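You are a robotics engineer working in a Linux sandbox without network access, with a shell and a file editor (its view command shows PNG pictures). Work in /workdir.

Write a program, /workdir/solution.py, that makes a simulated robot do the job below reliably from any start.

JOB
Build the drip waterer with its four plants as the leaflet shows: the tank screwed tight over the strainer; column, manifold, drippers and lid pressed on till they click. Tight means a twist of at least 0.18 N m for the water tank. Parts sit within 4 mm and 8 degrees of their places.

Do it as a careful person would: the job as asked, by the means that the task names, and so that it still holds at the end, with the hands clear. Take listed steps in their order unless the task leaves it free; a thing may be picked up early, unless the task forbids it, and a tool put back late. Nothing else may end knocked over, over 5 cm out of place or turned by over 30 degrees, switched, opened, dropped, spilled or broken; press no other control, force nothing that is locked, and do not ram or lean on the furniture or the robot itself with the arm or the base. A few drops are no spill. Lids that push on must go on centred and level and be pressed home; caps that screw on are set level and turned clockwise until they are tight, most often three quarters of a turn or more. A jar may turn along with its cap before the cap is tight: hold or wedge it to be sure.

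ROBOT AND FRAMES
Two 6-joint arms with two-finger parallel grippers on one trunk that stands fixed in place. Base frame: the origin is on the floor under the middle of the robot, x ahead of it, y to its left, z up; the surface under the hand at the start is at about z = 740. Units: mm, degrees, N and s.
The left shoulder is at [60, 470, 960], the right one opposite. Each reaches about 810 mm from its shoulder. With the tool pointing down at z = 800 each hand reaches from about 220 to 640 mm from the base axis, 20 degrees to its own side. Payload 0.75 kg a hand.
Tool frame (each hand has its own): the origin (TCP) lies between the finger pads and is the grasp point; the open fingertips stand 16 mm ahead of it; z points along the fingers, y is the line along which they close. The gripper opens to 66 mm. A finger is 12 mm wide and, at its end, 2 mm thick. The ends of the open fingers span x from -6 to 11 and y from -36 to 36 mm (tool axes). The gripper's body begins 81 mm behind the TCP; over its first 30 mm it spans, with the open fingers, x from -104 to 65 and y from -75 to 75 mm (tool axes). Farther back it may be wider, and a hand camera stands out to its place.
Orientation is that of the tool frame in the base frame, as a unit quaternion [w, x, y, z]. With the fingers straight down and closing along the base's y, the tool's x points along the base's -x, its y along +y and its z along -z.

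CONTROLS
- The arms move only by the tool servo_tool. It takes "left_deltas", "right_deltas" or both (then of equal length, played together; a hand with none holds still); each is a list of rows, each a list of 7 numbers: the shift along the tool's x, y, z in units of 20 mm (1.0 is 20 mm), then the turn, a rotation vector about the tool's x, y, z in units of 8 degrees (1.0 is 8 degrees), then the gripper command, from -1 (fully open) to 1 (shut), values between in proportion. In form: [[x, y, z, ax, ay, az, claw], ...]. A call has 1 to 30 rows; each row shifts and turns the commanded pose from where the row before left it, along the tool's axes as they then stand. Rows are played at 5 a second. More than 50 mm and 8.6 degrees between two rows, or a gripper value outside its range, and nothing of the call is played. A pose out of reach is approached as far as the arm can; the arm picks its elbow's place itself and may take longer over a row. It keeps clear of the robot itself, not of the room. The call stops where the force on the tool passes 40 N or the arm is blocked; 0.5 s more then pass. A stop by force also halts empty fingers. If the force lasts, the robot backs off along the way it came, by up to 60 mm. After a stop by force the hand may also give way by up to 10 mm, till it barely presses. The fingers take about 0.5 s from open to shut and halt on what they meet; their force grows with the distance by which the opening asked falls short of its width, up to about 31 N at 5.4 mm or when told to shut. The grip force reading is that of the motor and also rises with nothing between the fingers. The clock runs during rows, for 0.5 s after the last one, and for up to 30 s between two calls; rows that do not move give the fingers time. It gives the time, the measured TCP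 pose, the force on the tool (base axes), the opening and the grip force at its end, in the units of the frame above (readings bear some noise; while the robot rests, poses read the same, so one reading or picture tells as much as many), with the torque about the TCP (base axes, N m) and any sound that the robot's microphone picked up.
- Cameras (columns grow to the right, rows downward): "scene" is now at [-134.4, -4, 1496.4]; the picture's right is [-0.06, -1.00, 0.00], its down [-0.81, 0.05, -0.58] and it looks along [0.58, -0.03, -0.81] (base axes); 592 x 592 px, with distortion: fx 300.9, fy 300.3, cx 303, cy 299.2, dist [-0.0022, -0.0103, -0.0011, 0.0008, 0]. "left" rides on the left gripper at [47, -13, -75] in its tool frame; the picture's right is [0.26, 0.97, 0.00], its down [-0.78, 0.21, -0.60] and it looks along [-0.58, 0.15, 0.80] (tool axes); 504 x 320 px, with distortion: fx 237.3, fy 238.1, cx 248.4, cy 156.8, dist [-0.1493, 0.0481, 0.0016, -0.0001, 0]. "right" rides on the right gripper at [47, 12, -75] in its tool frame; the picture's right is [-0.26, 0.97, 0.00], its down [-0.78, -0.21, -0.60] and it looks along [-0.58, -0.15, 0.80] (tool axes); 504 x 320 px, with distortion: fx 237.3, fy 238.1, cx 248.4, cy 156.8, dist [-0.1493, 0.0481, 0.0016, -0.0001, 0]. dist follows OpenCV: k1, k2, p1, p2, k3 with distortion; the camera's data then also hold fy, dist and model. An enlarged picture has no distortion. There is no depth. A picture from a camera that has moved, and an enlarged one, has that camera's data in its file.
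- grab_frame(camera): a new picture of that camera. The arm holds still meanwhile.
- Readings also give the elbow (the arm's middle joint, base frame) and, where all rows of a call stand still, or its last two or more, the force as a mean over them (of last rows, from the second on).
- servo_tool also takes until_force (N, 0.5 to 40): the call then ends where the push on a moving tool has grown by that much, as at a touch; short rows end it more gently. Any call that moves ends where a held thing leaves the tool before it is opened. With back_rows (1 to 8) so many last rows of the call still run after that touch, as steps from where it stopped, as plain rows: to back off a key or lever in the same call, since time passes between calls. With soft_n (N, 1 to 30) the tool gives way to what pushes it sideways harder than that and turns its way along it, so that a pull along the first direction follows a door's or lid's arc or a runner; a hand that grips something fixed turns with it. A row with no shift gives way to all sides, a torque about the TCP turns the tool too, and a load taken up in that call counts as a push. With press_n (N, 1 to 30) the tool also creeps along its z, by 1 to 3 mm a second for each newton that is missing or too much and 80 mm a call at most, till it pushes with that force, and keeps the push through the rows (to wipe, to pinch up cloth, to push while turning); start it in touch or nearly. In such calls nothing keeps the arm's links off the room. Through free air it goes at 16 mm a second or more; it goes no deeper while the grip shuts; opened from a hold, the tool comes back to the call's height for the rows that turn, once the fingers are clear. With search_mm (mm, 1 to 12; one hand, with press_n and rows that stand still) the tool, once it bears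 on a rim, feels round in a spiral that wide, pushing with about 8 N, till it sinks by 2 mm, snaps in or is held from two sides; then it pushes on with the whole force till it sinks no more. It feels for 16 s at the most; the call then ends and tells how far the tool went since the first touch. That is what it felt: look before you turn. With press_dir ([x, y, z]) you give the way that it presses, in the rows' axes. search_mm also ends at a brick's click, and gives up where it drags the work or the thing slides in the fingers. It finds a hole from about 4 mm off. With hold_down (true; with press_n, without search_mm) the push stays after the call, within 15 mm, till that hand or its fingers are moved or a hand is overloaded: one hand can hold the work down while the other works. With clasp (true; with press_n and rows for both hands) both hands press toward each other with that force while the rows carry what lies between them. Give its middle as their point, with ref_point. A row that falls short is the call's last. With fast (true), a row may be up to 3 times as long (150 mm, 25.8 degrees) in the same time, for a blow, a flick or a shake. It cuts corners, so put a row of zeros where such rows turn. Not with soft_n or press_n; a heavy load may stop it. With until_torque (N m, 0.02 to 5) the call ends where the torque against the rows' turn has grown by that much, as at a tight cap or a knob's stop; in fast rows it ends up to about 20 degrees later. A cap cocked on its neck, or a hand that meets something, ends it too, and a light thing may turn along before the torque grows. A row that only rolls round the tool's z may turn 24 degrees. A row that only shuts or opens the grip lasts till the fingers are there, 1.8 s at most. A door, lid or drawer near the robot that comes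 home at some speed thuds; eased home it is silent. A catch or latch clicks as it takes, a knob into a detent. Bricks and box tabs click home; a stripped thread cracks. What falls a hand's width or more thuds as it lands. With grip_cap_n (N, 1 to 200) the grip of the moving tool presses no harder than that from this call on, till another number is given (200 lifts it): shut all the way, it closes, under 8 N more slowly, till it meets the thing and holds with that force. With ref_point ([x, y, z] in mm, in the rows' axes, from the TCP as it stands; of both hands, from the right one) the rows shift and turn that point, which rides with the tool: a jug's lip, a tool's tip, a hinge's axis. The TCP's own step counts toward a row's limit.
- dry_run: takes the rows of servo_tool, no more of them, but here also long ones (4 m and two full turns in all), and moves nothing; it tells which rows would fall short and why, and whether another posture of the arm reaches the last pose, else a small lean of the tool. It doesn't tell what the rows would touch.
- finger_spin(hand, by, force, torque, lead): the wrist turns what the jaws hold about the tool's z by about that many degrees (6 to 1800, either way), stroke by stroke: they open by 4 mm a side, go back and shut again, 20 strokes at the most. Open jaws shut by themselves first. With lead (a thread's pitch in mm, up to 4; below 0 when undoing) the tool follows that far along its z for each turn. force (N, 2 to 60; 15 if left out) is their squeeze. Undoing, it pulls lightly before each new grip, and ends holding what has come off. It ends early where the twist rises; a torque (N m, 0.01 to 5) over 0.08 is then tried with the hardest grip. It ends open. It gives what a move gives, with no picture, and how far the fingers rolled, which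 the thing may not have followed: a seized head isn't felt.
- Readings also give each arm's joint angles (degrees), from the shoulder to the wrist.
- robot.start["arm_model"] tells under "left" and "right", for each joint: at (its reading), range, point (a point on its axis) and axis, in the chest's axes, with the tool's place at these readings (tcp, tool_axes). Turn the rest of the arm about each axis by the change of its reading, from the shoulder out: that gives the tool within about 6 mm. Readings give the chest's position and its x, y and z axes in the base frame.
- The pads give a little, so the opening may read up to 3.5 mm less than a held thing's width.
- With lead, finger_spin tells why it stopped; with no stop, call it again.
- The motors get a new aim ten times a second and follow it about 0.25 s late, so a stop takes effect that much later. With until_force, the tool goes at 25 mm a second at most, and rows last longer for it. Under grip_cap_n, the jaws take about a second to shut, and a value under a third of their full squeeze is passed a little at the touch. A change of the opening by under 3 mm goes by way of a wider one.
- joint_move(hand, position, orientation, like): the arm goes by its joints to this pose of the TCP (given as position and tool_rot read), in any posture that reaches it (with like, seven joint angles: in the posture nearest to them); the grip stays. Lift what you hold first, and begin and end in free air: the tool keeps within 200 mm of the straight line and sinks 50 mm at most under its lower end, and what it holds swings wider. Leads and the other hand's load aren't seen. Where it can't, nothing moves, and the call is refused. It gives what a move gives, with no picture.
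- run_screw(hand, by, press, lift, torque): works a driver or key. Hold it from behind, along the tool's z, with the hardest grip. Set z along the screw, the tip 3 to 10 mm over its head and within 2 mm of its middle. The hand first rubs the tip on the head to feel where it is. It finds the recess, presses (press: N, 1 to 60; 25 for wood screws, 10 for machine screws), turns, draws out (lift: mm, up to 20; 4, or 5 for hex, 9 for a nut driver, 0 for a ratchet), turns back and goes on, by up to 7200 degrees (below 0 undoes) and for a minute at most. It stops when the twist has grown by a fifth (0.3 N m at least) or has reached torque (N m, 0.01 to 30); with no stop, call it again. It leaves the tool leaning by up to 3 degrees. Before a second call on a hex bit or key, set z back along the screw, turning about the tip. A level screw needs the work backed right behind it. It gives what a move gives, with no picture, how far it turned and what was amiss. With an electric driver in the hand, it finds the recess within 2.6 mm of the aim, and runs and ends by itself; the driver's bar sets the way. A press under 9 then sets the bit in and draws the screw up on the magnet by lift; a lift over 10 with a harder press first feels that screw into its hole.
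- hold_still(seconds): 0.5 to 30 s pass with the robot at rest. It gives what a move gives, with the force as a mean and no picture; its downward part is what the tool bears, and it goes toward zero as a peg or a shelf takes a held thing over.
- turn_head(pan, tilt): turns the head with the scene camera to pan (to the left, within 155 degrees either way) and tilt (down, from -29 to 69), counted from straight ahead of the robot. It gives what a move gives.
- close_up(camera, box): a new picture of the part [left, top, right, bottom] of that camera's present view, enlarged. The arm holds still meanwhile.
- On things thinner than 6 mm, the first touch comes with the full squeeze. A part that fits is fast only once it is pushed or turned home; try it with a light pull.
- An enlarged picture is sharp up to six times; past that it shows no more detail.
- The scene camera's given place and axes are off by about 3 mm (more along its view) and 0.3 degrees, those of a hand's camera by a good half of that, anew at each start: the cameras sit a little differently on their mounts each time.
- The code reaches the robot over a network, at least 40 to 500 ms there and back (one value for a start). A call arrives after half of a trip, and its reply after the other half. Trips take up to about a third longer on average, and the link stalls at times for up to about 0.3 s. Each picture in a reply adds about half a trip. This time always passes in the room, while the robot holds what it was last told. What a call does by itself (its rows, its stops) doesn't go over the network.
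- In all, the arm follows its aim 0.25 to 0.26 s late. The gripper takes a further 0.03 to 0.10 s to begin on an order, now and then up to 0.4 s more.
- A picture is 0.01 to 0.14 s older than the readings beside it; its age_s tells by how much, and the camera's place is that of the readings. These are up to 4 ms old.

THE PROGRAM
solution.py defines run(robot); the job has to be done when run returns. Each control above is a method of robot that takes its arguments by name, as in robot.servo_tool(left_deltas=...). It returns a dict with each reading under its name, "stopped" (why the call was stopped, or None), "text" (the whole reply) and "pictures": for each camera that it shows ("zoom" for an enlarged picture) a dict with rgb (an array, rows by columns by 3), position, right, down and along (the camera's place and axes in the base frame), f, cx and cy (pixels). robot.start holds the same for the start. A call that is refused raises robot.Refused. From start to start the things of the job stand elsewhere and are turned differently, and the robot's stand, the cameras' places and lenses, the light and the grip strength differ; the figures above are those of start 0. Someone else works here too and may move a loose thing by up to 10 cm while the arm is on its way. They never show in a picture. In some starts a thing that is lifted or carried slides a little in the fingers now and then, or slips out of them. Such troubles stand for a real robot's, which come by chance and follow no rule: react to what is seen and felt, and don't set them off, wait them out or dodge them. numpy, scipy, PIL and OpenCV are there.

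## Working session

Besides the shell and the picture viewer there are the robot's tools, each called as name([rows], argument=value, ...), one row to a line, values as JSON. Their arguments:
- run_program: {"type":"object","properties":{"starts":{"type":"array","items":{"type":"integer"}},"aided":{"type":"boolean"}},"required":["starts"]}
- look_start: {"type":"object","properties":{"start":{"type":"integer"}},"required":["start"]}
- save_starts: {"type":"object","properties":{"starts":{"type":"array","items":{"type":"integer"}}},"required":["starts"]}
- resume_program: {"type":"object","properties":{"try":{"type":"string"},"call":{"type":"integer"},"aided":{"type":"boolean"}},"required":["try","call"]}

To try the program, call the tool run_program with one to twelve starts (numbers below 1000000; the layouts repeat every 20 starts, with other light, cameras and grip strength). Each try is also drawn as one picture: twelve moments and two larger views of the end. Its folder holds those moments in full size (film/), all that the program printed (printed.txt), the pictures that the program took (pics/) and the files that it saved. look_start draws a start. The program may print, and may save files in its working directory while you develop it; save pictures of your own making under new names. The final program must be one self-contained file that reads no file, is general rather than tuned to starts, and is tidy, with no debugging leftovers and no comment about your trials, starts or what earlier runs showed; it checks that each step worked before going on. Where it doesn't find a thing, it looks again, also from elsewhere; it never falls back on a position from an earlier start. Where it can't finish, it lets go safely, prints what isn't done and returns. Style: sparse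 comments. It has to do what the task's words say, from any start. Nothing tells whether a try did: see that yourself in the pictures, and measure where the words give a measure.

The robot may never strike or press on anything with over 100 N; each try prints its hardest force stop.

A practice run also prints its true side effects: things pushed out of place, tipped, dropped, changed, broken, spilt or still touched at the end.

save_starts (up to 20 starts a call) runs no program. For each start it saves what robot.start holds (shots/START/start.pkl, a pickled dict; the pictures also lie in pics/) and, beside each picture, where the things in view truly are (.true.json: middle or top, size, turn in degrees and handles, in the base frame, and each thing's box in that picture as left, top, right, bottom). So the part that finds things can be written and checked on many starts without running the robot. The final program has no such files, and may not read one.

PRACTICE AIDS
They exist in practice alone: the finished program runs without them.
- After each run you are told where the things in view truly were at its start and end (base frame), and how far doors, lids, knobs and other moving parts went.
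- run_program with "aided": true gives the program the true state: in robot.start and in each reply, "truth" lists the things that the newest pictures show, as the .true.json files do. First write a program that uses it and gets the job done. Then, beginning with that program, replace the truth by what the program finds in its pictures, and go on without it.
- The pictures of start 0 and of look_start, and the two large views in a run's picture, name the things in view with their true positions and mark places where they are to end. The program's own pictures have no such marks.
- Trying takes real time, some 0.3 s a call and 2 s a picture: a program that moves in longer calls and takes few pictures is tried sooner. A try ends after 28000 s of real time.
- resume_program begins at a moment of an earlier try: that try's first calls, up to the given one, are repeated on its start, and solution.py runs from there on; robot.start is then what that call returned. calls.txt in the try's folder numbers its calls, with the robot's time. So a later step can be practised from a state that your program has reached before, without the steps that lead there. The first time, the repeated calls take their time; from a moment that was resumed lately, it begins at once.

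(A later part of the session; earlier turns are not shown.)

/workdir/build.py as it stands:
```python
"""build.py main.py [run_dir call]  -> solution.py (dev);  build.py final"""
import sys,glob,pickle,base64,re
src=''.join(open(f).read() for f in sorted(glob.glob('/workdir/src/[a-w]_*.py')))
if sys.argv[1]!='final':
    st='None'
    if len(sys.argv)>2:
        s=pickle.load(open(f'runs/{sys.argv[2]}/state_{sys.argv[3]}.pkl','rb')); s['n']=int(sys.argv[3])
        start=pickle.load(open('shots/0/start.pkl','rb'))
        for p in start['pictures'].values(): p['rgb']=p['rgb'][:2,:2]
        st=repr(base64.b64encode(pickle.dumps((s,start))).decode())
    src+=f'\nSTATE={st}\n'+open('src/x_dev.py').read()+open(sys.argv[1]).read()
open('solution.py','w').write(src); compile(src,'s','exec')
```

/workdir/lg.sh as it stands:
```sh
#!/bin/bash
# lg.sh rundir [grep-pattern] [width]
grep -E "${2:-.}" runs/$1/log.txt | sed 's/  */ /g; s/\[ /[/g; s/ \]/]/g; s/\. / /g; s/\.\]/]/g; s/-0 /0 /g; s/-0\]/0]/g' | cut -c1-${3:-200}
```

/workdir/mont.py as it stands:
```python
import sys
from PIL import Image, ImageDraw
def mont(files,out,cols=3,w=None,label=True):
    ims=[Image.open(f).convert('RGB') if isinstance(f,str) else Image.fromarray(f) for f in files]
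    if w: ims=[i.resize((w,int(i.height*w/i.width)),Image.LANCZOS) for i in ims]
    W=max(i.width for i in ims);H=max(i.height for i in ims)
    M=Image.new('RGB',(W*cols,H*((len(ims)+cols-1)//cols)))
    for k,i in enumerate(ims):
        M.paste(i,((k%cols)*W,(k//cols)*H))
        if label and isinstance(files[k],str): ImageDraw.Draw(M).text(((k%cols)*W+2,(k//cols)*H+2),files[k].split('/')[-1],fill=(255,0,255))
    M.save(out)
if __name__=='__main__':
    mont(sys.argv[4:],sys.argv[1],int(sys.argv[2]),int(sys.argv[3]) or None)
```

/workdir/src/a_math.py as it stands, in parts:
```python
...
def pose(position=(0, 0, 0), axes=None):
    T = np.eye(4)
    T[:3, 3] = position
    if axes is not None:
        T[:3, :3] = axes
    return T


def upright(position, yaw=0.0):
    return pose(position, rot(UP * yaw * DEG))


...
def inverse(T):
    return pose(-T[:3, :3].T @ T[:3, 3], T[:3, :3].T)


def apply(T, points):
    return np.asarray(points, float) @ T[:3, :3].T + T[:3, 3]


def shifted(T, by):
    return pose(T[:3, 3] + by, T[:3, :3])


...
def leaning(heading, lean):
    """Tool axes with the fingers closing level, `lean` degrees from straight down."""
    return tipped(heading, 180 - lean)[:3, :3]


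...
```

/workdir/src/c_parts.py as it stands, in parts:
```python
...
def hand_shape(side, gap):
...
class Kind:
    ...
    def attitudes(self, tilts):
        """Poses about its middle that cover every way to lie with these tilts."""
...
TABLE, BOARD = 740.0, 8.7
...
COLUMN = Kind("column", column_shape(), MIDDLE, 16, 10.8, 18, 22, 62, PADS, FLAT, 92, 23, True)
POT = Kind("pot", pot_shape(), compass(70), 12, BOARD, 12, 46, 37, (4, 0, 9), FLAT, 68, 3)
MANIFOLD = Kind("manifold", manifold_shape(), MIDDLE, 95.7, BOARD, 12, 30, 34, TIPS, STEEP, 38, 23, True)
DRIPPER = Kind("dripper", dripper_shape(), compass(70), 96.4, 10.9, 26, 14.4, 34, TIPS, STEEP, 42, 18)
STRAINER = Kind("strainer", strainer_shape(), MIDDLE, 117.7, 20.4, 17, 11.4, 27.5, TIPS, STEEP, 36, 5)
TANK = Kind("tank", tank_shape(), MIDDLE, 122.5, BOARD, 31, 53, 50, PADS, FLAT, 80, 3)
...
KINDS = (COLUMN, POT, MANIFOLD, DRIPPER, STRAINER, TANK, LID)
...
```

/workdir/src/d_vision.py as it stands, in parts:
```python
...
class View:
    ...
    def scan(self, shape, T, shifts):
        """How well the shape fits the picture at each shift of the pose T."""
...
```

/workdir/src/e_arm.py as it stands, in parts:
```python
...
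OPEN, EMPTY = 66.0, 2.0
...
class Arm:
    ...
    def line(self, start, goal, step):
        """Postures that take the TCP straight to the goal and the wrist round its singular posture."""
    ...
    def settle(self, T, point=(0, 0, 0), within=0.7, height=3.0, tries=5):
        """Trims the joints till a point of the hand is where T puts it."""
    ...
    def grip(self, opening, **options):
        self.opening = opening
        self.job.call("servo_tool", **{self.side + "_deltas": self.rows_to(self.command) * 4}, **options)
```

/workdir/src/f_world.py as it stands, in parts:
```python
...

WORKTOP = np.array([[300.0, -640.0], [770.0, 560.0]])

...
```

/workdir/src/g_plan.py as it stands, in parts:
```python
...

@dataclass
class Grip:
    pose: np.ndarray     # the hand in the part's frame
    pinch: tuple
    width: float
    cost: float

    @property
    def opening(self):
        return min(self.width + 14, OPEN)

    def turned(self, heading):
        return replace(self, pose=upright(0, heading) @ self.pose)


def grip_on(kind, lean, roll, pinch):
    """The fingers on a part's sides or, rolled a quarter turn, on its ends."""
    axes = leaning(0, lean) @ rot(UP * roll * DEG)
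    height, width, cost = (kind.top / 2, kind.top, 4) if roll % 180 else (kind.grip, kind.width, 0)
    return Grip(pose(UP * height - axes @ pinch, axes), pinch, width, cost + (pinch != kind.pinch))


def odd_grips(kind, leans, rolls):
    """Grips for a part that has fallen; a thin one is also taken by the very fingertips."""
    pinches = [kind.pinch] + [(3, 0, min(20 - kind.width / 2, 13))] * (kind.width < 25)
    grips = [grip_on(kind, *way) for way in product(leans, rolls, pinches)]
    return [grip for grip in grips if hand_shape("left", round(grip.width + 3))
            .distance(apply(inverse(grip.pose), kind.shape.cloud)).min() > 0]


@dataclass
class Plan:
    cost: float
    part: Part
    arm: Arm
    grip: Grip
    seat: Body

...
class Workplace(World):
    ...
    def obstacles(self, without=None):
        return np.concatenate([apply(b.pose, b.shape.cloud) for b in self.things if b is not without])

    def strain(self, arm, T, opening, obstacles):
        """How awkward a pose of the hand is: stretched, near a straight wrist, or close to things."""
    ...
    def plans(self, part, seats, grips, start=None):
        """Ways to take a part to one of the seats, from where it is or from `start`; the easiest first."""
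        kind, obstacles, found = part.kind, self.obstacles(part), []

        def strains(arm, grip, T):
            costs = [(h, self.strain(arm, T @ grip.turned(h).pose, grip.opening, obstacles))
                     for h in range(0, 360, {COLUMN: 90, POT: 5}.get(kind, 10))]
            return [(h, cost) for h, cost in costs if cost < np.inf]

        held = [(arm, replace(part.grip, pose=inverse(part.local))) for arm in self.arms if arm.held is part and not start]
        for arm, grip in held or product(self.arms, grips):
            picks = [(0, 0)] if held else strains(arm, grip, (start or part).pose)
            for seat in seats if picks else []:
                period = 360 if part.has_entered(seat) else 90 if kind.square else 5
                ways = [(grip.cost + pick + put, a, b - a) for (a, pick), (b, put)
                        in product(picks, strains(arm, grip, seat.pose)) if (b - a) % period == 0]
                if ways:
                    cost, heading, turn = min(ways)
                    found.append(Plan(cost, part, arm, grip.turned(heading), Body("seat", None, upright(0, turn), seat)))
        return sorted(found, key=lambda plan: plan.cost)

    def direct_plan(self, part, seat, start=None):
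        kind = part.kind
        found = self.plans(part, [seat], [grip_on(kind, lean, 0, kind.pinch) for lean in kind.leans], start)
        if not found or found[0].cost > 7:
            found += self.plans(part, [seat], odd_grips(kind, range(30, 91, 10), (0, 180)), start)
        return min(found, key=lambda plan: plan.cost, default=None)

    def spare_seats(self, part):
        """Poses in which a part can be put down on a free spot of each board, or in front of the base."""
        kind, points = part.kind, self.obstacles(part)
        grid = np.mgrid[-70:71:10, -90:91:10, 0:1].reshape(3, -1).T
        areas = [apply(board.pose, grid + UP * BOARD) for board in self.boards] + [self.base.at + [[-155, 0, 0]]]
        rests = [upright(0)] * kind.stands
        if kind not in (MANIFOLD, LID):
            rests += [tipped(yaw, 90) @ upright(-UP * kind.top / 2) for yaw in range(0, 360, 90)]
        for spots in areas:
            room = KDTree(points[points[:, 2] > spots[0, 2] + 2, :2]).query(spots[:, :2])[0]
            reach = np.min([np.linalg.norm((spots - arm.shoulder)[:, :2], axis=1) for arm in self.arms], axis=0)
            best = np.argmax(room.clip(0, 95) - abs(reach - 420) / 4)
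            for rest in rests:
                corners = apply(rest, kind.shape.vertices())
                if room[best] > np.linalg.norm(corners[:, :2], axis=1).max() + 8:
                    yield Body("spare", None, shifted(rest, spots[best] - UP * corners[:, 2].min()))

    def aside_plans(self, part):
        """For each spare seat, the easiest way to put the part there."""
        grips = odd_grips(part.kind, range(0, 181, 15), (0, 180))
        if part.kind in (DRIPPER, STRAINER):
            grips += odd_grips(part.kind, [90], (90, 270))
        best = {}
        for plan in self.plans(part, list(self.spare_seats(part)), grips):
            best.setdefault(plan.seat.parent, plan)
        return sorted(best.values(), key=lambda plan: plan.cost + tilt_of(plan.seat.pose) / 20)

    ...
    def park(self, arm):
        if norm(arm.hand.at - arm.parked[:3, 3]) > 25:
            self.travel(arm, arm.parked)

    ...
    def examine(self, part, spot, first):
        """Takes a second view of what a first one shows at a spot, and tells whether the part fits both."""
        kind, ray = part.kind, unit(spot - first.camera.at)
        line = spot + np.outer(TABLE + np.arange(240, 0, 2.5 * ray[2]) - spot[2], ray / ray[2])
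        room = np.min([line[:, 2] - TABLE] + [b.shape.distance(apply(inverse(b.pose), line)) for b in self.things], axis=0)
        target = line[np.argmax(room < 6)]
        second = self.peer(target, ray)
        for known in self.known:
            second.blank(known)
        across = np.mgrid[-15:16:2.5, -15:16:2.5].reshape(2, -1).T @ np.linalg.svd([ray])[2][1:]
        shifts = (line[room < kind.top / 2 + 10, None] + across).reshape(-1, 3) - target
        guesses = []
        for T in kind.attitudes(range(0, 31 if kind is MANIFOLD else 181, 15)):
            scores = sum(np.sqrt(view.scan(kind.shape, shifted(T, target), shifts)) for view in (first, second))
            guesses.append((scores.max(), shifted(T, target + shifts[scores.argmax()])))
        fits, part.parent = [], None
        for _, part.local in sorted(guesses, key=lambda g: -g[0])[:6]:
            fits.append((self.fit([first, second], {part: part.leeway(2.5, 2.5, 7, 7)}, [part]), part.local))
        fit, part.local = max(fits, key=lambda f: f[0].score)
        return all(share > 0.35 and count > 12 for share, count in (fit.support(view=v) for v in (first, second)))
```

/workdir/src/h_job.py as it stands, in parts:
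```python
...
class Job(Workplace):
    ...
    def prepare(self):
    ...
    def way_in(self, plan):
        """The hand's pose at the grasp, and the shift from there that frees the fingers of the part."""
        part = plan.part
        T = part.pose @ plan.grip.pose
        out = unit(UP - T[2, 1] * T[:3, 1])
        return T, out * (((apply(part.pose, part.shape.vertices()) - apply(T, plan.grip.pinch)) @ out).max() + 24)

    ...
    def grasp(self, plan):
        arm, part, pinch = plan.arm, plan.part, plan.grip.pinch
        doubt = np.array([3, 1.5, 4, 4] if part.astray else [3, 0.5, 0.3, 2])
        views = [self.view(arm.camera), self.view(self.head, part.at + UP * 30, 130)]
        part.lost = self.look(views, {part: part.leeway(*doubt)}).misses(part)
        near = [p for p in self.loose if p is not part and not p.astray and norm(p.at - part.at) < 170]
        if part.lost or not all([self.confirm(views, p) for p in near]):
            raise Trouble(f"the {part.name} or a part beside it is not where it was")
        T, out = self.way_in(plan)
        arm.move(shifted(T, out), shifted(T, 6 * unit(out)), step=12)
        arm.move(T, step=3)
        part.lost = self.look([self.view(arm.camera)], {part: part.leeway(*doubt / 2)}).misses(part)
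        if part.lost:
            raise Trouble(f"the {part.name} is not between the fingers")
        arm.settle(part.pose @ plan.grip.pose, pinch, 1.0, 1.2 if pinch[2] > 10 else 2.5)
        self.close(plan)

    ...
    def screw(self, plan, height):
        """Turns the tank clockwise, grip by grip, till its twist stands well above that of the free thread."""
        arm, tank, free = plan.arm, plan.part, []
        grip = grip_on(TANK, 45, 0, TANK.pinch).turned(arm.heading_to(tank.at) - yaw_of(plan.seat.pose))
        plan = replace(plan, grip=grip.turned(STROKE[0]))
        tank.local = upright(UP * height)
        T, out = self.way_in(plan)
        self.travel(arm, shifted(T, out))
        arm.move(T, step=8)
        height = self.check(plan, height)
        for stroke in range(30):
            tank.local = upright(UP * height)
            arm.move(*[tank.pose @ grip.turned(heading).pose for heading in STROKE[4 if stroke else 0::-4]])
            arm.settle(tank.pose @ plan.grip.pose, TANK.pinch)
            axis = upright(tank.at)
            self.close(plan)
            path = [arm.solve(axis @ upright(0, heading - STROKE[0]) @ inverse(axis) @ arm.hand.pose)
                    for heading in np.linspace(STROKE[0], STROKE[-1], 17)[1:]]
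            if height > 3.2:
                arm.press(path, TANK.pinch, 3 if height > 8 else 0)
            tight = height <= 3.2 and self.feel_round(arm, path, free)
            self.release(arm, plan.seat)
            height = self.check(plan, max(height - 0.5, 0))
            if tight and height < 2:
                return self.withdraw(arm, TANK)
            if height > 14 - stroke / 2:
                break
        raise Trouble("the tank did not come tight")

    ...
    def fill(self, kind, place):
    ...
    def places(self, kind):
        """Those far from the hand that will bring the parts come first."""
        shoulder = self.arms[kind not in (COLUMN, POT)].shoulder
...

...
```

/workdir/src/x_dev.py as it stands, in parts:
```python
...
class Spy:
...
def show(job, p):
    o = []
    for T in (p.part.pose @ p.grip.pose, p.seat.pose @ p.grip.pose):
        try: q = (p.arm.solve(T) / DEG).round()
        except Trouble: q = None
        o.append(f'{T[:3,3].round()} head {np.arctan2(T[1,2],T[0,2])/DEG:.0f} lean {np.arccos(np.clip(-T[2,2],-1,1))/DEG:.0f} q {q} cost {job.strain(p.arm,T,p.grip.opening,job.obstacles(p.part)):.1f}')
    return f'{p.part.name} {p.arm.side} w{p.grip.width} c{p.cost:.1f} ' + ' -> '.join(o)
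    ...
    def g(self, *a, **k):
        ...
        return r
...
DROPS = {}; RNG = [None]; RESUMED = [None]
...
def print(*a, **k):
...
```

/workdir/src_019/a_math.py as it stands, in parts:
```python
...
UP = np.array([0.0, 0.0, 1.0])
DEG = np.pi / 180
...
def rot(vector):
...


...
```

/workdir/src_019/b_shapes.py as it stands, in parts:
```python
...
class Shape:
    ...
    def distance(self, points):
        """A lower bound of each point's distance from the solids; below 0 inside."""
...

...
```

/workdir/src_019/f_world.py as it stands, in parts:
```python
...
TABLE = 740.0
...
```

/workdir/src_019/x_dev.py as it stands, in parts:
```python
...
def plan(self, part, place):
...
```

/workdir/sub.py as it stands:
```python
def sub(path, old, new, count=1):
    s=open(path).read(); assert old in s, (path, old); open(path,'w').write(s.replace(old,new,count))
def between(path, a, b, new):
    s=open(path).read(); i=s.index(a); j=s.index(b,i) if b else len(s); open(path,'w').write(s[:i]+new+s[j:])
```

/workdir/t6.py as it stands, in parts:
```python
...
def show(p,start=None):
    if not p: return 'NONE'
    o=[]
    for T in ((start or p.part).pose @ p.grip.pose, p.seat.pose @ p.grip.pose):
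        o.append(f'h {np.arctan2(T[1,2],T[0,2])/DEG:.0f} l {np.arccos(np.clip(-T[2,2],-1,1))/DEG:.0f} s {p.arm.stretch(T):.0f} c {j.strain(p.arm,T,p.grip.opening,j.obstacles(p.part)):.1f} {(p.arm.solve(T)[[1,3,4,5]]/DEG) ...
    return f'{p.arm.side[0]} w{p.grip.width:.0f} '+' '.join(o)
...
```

```bash
cd /workdir && python - <<'E'
from sub import *
G='src/g_plan.py'; H='src/h_job.py'
between(G,'@dataclass\nclass Grip','@dataclass\nclass Plan','''@dataclass
class Grip:
    pose: np.ndarray     # the hand in the part's frame
    pinch: tuple
    width: float
    cost: float
    askew: float         # by so many degrees the closing fingers turn the part

    @property
    def opening(self):
        return min(self.width + 14 + abs(self.askew) / 3, OPEN)

    @property
    def taking(self):
        return self.pose @ upright(0, self.askew)

    def turned(self, heading):
        return replace(self, pose=upright(0, heading) @ self.pose)


def grip_on(kind, lean, pinch, roll=0, shift=0, askew=0):
    """The fingers on a part's sides or, rolled a quarter turn, on its ends."""
    axes = leaning(0, lean) @ rot(UP * roll * DEG)
    height, width, cost = (kind.top / 2, kind.top, 4) if roll % 180 else (kind.grip + shift, kind.width, 0)
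    cost += (pinch != kind.pinch) + abs(askew) / 12
    return Grip(pose(UP * height - axes @ pinch, axes), pinch, width, cost, askew)


def odd_grips(kind, leans, *variants):
    """Grips for a part that has fallen; a thin one is also taken by the very fingertips."""
    pinches = [kind.pinch] + [(3, 0, min(20 - kind.width / 2, 13))] * (kind.width < 25)
    grips = [grip_on(kind, *way) for way in product(leans, pinches, *variants)]
    return [grip for grip in grips if hand_shape("left", round(grip.width + 3))
            .distance(apply(inverse(grip.pose), kind.shape.cloud)).min() > 0]


''')
sub(G,'''        def strains(arm, grip, T):
            costs = [(h, self.strain(arm, T @ grip.turned(h).pose, grip.opening, obstacles))''','''        def strains(arm, body, hand, opening):
            costs = [(h, self.strain(arm, body.pose @ upright(0, h) @ hand, opening, obstacles))''')
sub(G,'strains(arm, grip, (start or part).pose)','strains(arm, start or part, grip.taking, grip.opening)')
sub(G,'''                ways = [(grip.cost + pick + put, a, b - a) for (a, pick), (b, put)
                        in product(picks, strains(arm, grip, seat.pose)) if (b - a) % period == 0]''','''                puts = strains(arm, seat, grip.pose, grip.opening)
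                ways = [(grip.cost + pick + put, a, b - a) for a, pick in picks for b, put in puts if (b - a) % period == 0]''')
sub(G,'grip_on(kind, lean, 0, kind.pinch)','grip_on(kind, lean, kind.pinch)')
sub(G,'''        grips = odd_grips(part.kind, range(0, 181, 15), (0, 180))
''','''        slack = [(-34, -17, 0, 10), (-30, -15, 0, 15, 30)] if part.kind is COLUMN else []
        grips = odd_grips(part.kind, range(0, 181, 15), (0, 180), *slack)
''')
sub(H,'grip_on(TANK, 45, 0, TANK.pinch)','grip_on(TANK, 45, TANK.pinch)')
sub(H,'T = part.pose @ plan.grip.pose\n','T = part.pose @ plan.grip.taking\n')
sub(H,'arm.settle(part.pose @ plan.grip.pose,','arm.settle(part.pose @ plan.grip.taking,')
sub('t6.py','(start or p.part).pose @ p.grip.pose','(start or p.part).pose @ p.grip.taking')
sub('src/x_dev.py','p.part.pose @ p.grip.pose','p.part.pose @ p.grip.taking')
E
timeout 560 python t13.py 0 8 column | sed 's/  */ /g; s/\. / /g' | cut -c1-130 | grep ASIDE
```

```text
column [490 173 759.] -86 NO DIRECT ASIDE NONE 1
column [576 132 759.] 50 NO DIRECT ASIDE NONE 1
column [534 155 759.] -6 NO DIRECT ASIDE NONE 1
column [547 158 759.] -157 NO DIRECT ASIDE NONE 1
column [507 130 750.] 16 NO DIRECT ASIDE NONE 1
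column [569 211 759.] 95 NO DIRECT ASIDE NONE 1
column [614 133 759.] 31 NO DIRECT ASIDE NONE 1
column [553 140 759.] -107 NO DIRECT ASIDE NONE 1
column [560 144 759.] 9 NO DIRECT ASIDE NONE 3
column [518 137 759.] -35 NO DIRECT ASIDE NONE 2
column [493 192 759.] 84 NO DIRECT ASIDE NONE 2
column [518 233 759.] 180 NO DIRECT ASIDE NONE 1
column [549 118 750.] -8 NO DIRECT ASIDE NONE 1
```

```bash
cd /workdir && python - <<'E'
import pickle,numpy as np,cv2
from mont import mont
ims=[]
for s in range(20):
    p=pickle.load(open(f'shots/{s}/start.pkl','rb'))['pictures']['scene']
    X,Y=np.mgrid[1000:200:-5,750:-750:-5]; P=np.stack([X,Y,X*0+740],-1)-p['position']
    z=P@p['along']; u=p['cx']+p['f']*(P@p['right'])/z; v=p['cy']+p['f']*(P@p['down'])/z
    ims.append(cv2.remap(p['rgb'],u.astype('f'),v.astype('f'),cv2.INTER_LINEAR))
mont(ims,'v/a.png',4)
E
```

```text
(no output)
```

View /workdir/v/a.png

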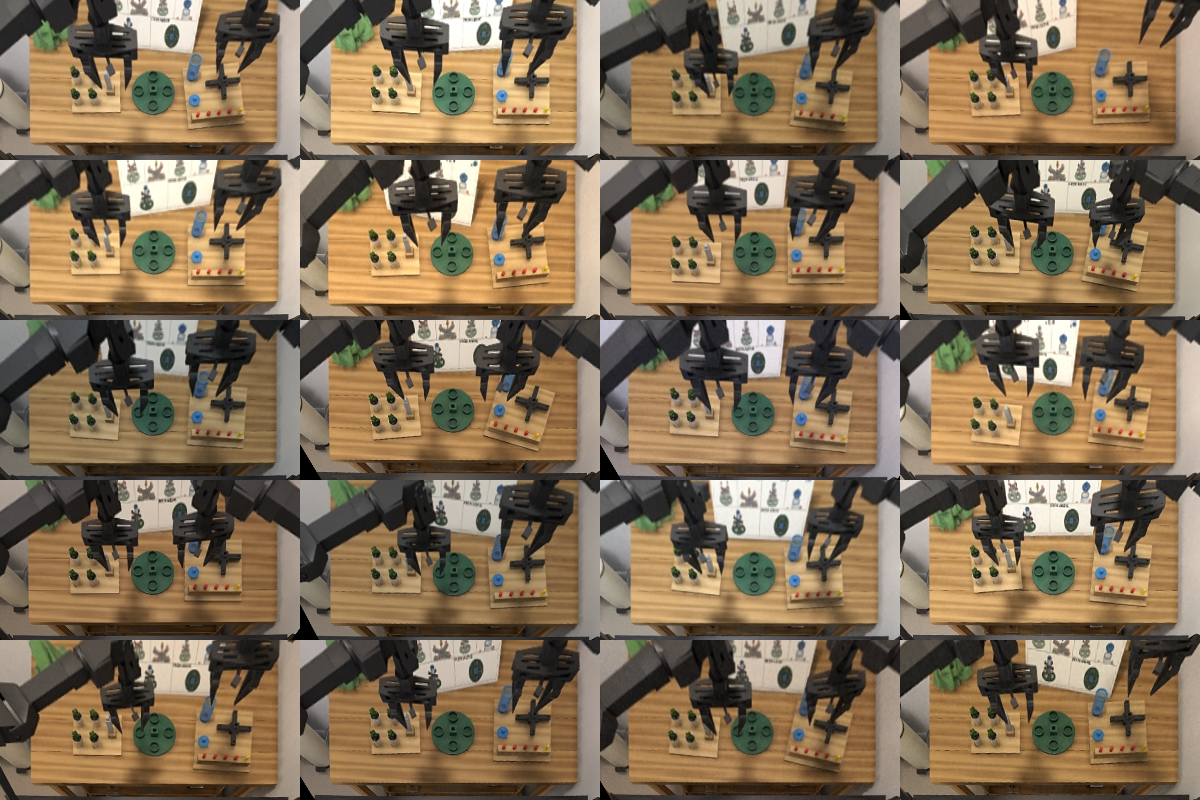

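```bash
cd /workdir && python - <<'E'
from sub import *
G='src/g_plan.py'
between(G,'        """Poses in which a part can be put down','        rests = [upright(0)]','''        """Poses in which a part can be put down: far left, in front of the base, or on the parts' board."""
        kind, points = part.kind, self.obstacles(part)
        grid = np.mgrid[-1:1:11j, -1:1:11j, 0:1].reshape(3, -1).T
        areas = [grid * [70, 45, 0] + [470, 475, TABLE], grid * [10, 60, 0] + [360, 0, TABLE],
                 apply(self.boards[1].pose, grid * 85 + UP * BOARD)]
''')
sub('src/f_world.py','[[300.0, -640.0], [770.0, 560.0]]','[[280.0, -640.0], [770.0, 600.0]]')
E
timeout 560 python t13.py 0 8 column | sed 's/  */ /g; s/\. / /g' | cut -c1-130 | grep ASIDE
```

```text
column [490 173 759.] -86 NO DIRECT ASIDE c3 l w22 h -86 l 0 s 527 c 0.9 [ 49 0 61 114] onward [None] 4
column [576 132 759.] 50 NO DIRECT ASIDE NONE 1
column [534 155 759.] -6 NO DIRECT ASIDE c1 l w22 h -6 l 30 s 453 c 0.2 [ 40 -41 26 69] onward [2] 4
column [547 158 759.] -157 NO DIRECT ASIDE c4 l w22 h 23 l 30 s 543 c 1.1 [ 55 -34 51 65] onward [3] 4
column [507 130 750.] 16 NO DIRECT ASIDE c2 l w22 h 16 l 30 s 501 c 0.4 [ 48 -39 45 90] onward [2] 7
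column [569 211 759.] 95 NO DIRECT ASIDE c6 l w22 h 95 l 0 s 567 c 3.6 [ 58 0 70 -74] onward [None] 2
column [614 133 759.] 31 NO DIRECT ASIDE NONE 1
column [553 140 759.] -107 NO DIRECT ASIDE c4 l w22 h -107 l 30 s 574 c 3.0 [ 62 32 68 -94] onward [2] 5
column [560 144 759.] 9 NO DIRECT ASIDE c2 l w22 h 9 l 30 s 513 c 0.4 [ 49 -36 41 -103] onward [2] 15
column [518 137 759.] -35 NO DIRECT ASIDE c2 l w22 h -35 l 15 s 515 c 0.4 [47 0 43 1] onward [4] 11
column [493 192 759.] 84 NO DIRECT ASIDE c2 l w22 h -96 l 15 s 504 c 0.8 [ 45 18 51 104] onward [3] 6
column [518 233 759.] 180 NO DIRECT ASIDE c6 l w22 h 180 l 0 s 543 c 2.2 [ 52 0 64 -124] onward [4] 2
column [549 118 750.] -8 NO DIRECT ASIDE c1 l w22 h -8 l 30 s 511 c 0.2 [ 50 -31 32 -123] onward [2] 6
```

```bash
cd /workdir && python - <<'E'
from sub import *
sub('src/g_plan.py','(-30, -15, 0, 15, 30)','(-45, -30, -15, 0, 15, 30, 45)')
E
cat > m7.py <<'E'
DROPS.update(column=1, manifold=1, dripper=1, rows=(14, 36))
def main(job):
    job.prepare()
    try:
        for kind in (COLUMN, MANIFOLD, DRIPPER): job.fill(kind, job.places(kind)[0])
    except Trouble as e: print('Stopped', e)
E
python build.py m7.py
```

```text
(no output)
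```

run_program(starts=[9,10], aided=true)

```text
start 9: the program ran to its end; ended at 558 s after 233 calls; force stops 0; side effects: none; picture: runs/022_start9/film.png
truly, at the start (base frame, mm): potted jade plant middle [434.0, 343.0, 783.0], turned -85.0 degrees; potted jade plant middle [442.0, 264.0, 783.0], turned -85.0 degrees; potted jade plant middle [534.0, 353.0, 783.0], turned -85.0 degrees; potted jade plant middle [541.0, 273.0, 783.0], turned -85.0 degrees; yellow strainer middle [375.0, -407.0, 778.0], turned -106.0 degrees; square column middle [498.0, 194.0, 797.0], turned -85.0 degrees; cross manifold middle [541.0, -394.0, 768.0], turned -106.0 degrees; red dripper middle [432.0, -215.0, 772.0], turned -106.0 degrees; red dripper middle [417.0, -263.0, 772.0], turned -106.0 degrees; red dripper middle [403.0, -311.0, 772.0], turned -106.0 degrees; red dripper middle [389.0, -359.0, 772.0], turned -106.0 degrees; water tank middle [633.0, -275.0, 789.0], turned -106.0 degrees; tank lid middle [518.0, -241.0, 763.0], turned -106.0 degrees; waterer pot board middle [491.0, 268.0, 754.0], turned -85.0 degrees; waterer base middle [525.0, -15.0, 757.0], turned -90.0 degrees; waterer parts board middle [509.0, -342.0, 758.0], turned -106.0 degrees
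truly, at the end (base frame, mm): potted jade plant middle [434.0, 343.0, 783.0], turned -85.0 degrees; potted jade plant middle [442.0, 264.0, 783.0], turned -85.0 degrees; potted jade plant middle [534.0, 353.0, 783.0], turned -85.0 degrees; potted jade plant middle [541.0, 273.0, 783.0], turned -85.0 degrees; yellow strainer middle [375.0, -407.0, 778.0], turned -106.0 degrees; square column middle [525.0, -15.0, 802.0], turned -91.0 degrees; cross manifold middle [525.0, -15.0, 855.0], turned -179.0 degrees; red dripper middle [432.0, -215.0, 772.0], turned -106.0 degrees; red dripper middle [417.0, -263.0, 772.0], turned -106.0 degrees; red dripper middle [403.0, -311.0, 772.0], turned -106.0 degrees; red dripper middle [595.0, -14.0, 858.0], turned -36.0 degrees; water tank middle [633.0, -275.0, 789.0], turned -106.0 degrees; tank lid middle [518.0, -241.0, 763.0], turned -106.0 degrees; waterer base middle [525.0, -15.0, 757.0], turned -90.0 degrees; waterer leaflet middle [820.0, -41.0, 873.0], turned -88.0 degrees; waterer pot board middle [491.0, 268.0, 754.0], turned -85.0 degrees

start 10: the program ran to its end; ended at 610 s after 247 calls; force stops 0; side effects: none; picture: runs/022_start10/film.png
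truly, at the start (base frame, mm): potted jade plant middle [475.0, 353.0, 783.0], turned -93.0 degrees; potted jade plant middle [470.0, 273.0, 783.0], turned -93.0 degrees; potted jade plant middle [575.0, 347.0, 783.0], turned -93.0 degrees; potted jade plant middle [570.0, 267.0, 783.0], turned -93.0 degrees; yellow strainer middle [382.0, -438.0, 778.0], turned -96.0 degrees; square column middle [515.0, 195.0, 797.0], turned -93.0 degrees; cross manifold middle [543.0, -394.0, 768.0], turned -96.0 degrees; red dripper middle [403.0, -239.0, 772.0], turned -96.0 degrees; red dripper middle [398.0, -289.0, 772.0], turned -96.0 degrees; red dripper middle [393.0, -339.0, 772.0], turned -96.0 degrees; red dripper middle [388.0, -389.0, 772.0], turned -96.0 degrees; water tank middle [612.0, -261.0, 789.0], turned -96.0 degrees; tank lid middle [492.0, -248.0, 763.0], turned -96.0 degrees; waterer parts board middle [502.0, -350.0, 758.0], turned -96.0 degrees; waterer base middle [525.0, -15.0, 757.0], turned -90.0 degrees; waterer pot board middle [520.0, 270.0, 754.0], turned -93.0 degrees
truly, at the end (base frame, mm): potted jade plant middle [475.0, 353.0, 783.0], turned -93.0 degrees; potted jade plant middle [470.0, 273.0, 783.0], turned -93.0 degrees; potted jade plant middle [575.0, 347.0, 783.0], turned -93.0 degrees; potted jade plant middle [570.0, 267.0, 783.0], turned -93.0 degrees; yellow strainer middle [382.0, -438.0, 778.0], turned -96.0 degrees; square column middle [525.0, -15.0, 802.0], turned 180.0 degrees; cross manifold middle [525.0, -15.0, 855.0], turned 0.0 degrees; red dripper middle [403.0, -239.0, 772.0], turned -96.0 degrees; red dripper middle [398.0, -289.0, 772.0], turned -96.0 degrees; red dripper middle [393.0, -339.0, 772.0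], turned -96.0 degrees; red dripper middle [595.0, -15.0, 858.0], turned -19.0 degrees; water tank middle [612.0, -261.0, 789.0], turned -96.0 degrees; tank lid middle [491.0, -249.0, 763.0], turned -95.0 degrees; waterer base middle [525.0, -15.0, 757.0], turned -90.0 degrees; waterer leaflet middle [799.0, 67.0, 873.0], turned -87.0 degrees; waterer pot board middle [520.0, 270.0, 754.0], turned -93.0 degrees
```

```bash
cd /workdir; for s in 9 10; do echo == $s; ./lg.sh 022_start$s 'PLAN|ASIDE|EXAMINE|SEEK|TROUBLE|WILLDROP|!!|END' 210; done
```

```text
== 9
[35] PLAN column left w22 c2.7 [507 196 816] head 6 lean 60 q [47 37 108 -102 47 143] cost 0.5 -> [535 -11 821] head -90 lean 60 q [34 62 53 70 52 -96] cost 2.2 0.3s wall 61
[43] WILLDROP column ['left_deltas', 27]
[45] !! servo_tool 99.4 ['heard: thud']
[46] TROUBLE column: the left arm was stopped: dropped on purpose
[56] EXAMINE True scene [553 114 760] column mid [562.3 114.1 750.9] tilt 90 dir -3 124.5s
[56] SEEK found column mid [562.3 114.1 750.9] tilt 90 dir -3 143.2s [('column', [552.0, 112.0, 751.0])]
[59] ASIDE column left w22 c1.8 [554 115 757] head -4 lean 30 q [42 53 71 -31 38 -116] cost 0.5 -> [350 68 757] head -90 lean 30 q [47 37 104 52 27 95] cost 0.3
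[80] PLAN column right w22 c2.4 [350 42 760] head 90 lean 30 q [53 47 81 38 33 -64] cost 0.3 -> [526 -13 820] head 0 lean 60 q [56 56 66 -72 51 -74] cost 1.1 6.5s wall 342
[107] !! servo_tool 281.3 ['heard: snap']
[114] PLAN manifold right w30 c0.7 [546 -393 795] head 34 lean 45 q [-3 30 117 109 27 -134] cost 0.5 -> [532 -16 882] head 50 lean 45 q [40 39 76 21 23 -24] cost 0.2 2.6s wall 412
[123] WILLDROP manifold ['right_deltas', 26]
[125] !! servo_tool 323.1 []
[126] TROUBLE manifold: the right arm was stopped: dropped on purpose
[136] EXAMINE True scene [567 -277 768] manifold mid [543.1 -270.3 792.9] tilt 29 dir 172 125.7s
[136] SEEK found manifold mid [543.1 -270.3 792.9] tilt 29 dir 172 127.7s [('manifold', [533.0, -272.0, 793.0])]
[139] PLAN manifold right w30 c0.9 [531 -272 818] head 83 lean 35 q [8 36 91 50 53 -148] cost 0.7 -> [532 -15 882] head 40 lean 45 q [43 39 76 -5 22 11] cost 0.2 2.6s wall 626
[167] !! servo_tool 432.0 ['heard: snap']
[174] PLAN dripper right w14.4 c1.9 [395 -353 797] head -50 lean 50 q [43 28 126 -62 58 147] cost 0.7 -> [601 -16 883] head 40 lean 50 q [38 48 62 5 22 -3] cost 1.2 3.4s wall 699
[183] WILLDROP dripper ['right_deltas', 15]
[184] !! servo_tool 465.0 []
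[185] TROUBLE dripper: the right arm was stopped: dropped on purpose
[195] EXAMINE True scene [400 -357 770] dripper mid [397.6 -356.4 772] tilt 4 dir -8 6.6s
[195] SEEK found dripper mid [397.6 -356.4 772] tilt 4 dir -8 9.9s [('dripper', [432.0, -215.0, 772.0]), ('dripper', [417.0, -263.0, 772.0]), ('dripper', [403.0, -311.0, 772.0]), ('dripper', [389.0, -359.0, 772
[198] PLAN dripper right w14.4 c1.7 [395 -354 798] head -32 lean 46 q [40 22 136 -80 45 145] cost 0.6 -> [601 -16 883] head 40 lean 50 q [38 48 62 6 22 -3] cost 1.2 3.6s wall 767
[227] !! servo_tool 552.4 ['heard: snap']
[233] END wall 835 cpu 339 t 557.6
== 10
[35] PLAN column left w22 c2.2 [509 194 816] head -4 lean 60 q [43 36 112 -118 38 149] cost 0.6 -> [519 -15 821] head -90 lean 60 q [34 60 57 72 49 -99] cost 1.6 0.3s wall 68
[43] WILLDROP column ['left_deltas', 35]
[45] !! servo_tool 109.4 []
[46] TROUBLE column: the left arm was stopped: dropped on purpose
[56] EXAMINE True scene [554 108 760] column mid [561 110.3 751] tilt 90 dir -26 129.5s
[56] SEEK found column mid [561 110.3 751] tilt 90 dir -26 173.8s [('column', [566.0, 111.0, 751.0])]
[59] ASIDE column left w22 c1.4 [543 119 760] head -26 lean 30 q [38 48 79 -15 24 26] cost 0.1 -> [350 80 760] head -90 lean 30 q [45 36 105 53 27 -89] cost 0.3
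[75] PLAN column right w22 c2.1 [350 42 760] head 90 lean 30 q [53 49 77 35 33 -65] cost 0.2 -> [510 -16 820] head 0 lean 60 q [57 56 66 -74 50 -76] cost 0.8 6.0s wall 373
[110] !! servo_tool 306.5 ['heard: snap']
[117] PLAN manifold right w30 c0.6 [532 -393 795] head -36 lean 45 q [23 34 109 -75 39 119] cost 0.4 -> [517 -20 882] head 60 lean 45 q [39 40 75 37 26 -51] cost 0.2 2.8s wall 465
[126] WILLDROP manifold ['right_deltas', 31]
[128] !! servo_tool 349.1 []
[129] TROUBLE manifold: the right arm was stopped: dropped on purpose
[139] EXAMINE True scene [509 -187 768] manifold mid [514.6 -189.3 759.9] tilt 7 dir 44 80.7s
[139] SEEK found manifold mid [514.6 -189.3 759.9] tilt 7 dir 44 83.5s [('manifold', [521.0, -188.0, 761.0])]
[142] PLAN manifold right w30 c0.5 [514 -187 788] head -5 lean 35 q [39 39 94 -48 32 73] cost 0.3 -> [518 -18 883] head 50 lean 40 q [42 41 71 13 29 -19] cost 0.2 2.4s wall 637
[180] !! servo_tool 475.4 ['heard: snap']
[187] PLAN dripper right w14.4 c1.7 [377 -386 797] head -40 lean 50 q [41 24 137 -80 50 151] cost 1.0 -> [586 -20 883] head 50 lean 50 q [37 48 62 28 23 -37] cost 0.7 3.6s wall 723
[196] WILLDROP dripper ['right_deltas', 17]
[198] !! servo_tool 512.1 []
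[199] TROUBLE dripper: the right arm was stopped: dropped on purpose
[209] EXAMINE True scene [382 -390 770] dripper mid [379.7 -389.1 772.1] tilt 3 dir 15 6.2s
[209] SEEK found dripper mid [379.7 -389.1 772.1] tilt 3 dir 15 9.8s [('dripper', [403.0, -239.0, 772.0]), ('dripper', [398.0, -289.0, 772.0]), ('dripper', [393.0, -339.0, 772.0]), ('dripper', [387.0, -389.0, 7
[212] PLAN dripper right w14.4 c1.3 [377 -385 798] head -42 lean 48 q [40 24 135 -76 49 144] cost 0.6 -> [586 -20 883] head 50 lean 50 q [37 48 62 28 23 -37] cost 0.7 3.7s wall 794
[241] !! servo_tool 603.6 ['heard: snap']
[247] END wall 868 cpu 328 t 608.9
```

```bash
cd /workdir && python - <<'E'
from sub import *
G='src/g_plan.py'
between(G,'        across = np.mgrid','        fits, part.parent = [], None','''        across = np.mgrid[-15:16:2.5, -15:16:2.5].reshape(2, -1).T @ np.linalg.svd([ray])[2][1:]
        along = (line[room < kind.top / 2 + 10, None] + across[::4] / 4).reshape(-1, 3) - target
        guesses = [(0, shifted(T, target)) for T in kind.attitudes(range(0, 46 if kind is MANIFOLD else 181, 15))]
        for view, shifts, kept in ((first, across, 150), (second, along, 6)):
            scans = [(score + view.scan(kind.shape, T, shifts), T) for score, T in guesses]
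            guesses = sorted([(s.max(), shifted(T, shifts[s.argmax()])) for s, T in scans], key=lambda g: -g[0])[:kept]
''')
sub(G,'sorted(guesses, key=lambda g: -g[0])[:6]','guesses')
E
cat > m8.py <<'E'
DROPS.update(column=.15, manifold=.15, pot=.3, dripper=.45, strainer=.6, tank=.6, lid=.6, rows=(18, 40))
def main(job):
    job.prepare()
    for kind in KINDS:
        for place in job.places(kind):
            try: job.fill(kind, place)
            except Trouble as e:
                print('Stopped', e)
                if kind not in (POT, DRIPPER, STRAINER): return
                for p in job.parts:
                    if p.kind is kind and (p.astray or p.lost): p.home = True
                job.parts = [p for p in job.parts if not p.lost]
    for a in job.arms: job.park(a)
E
python build.py m8.py
```

```text
(no output)
```

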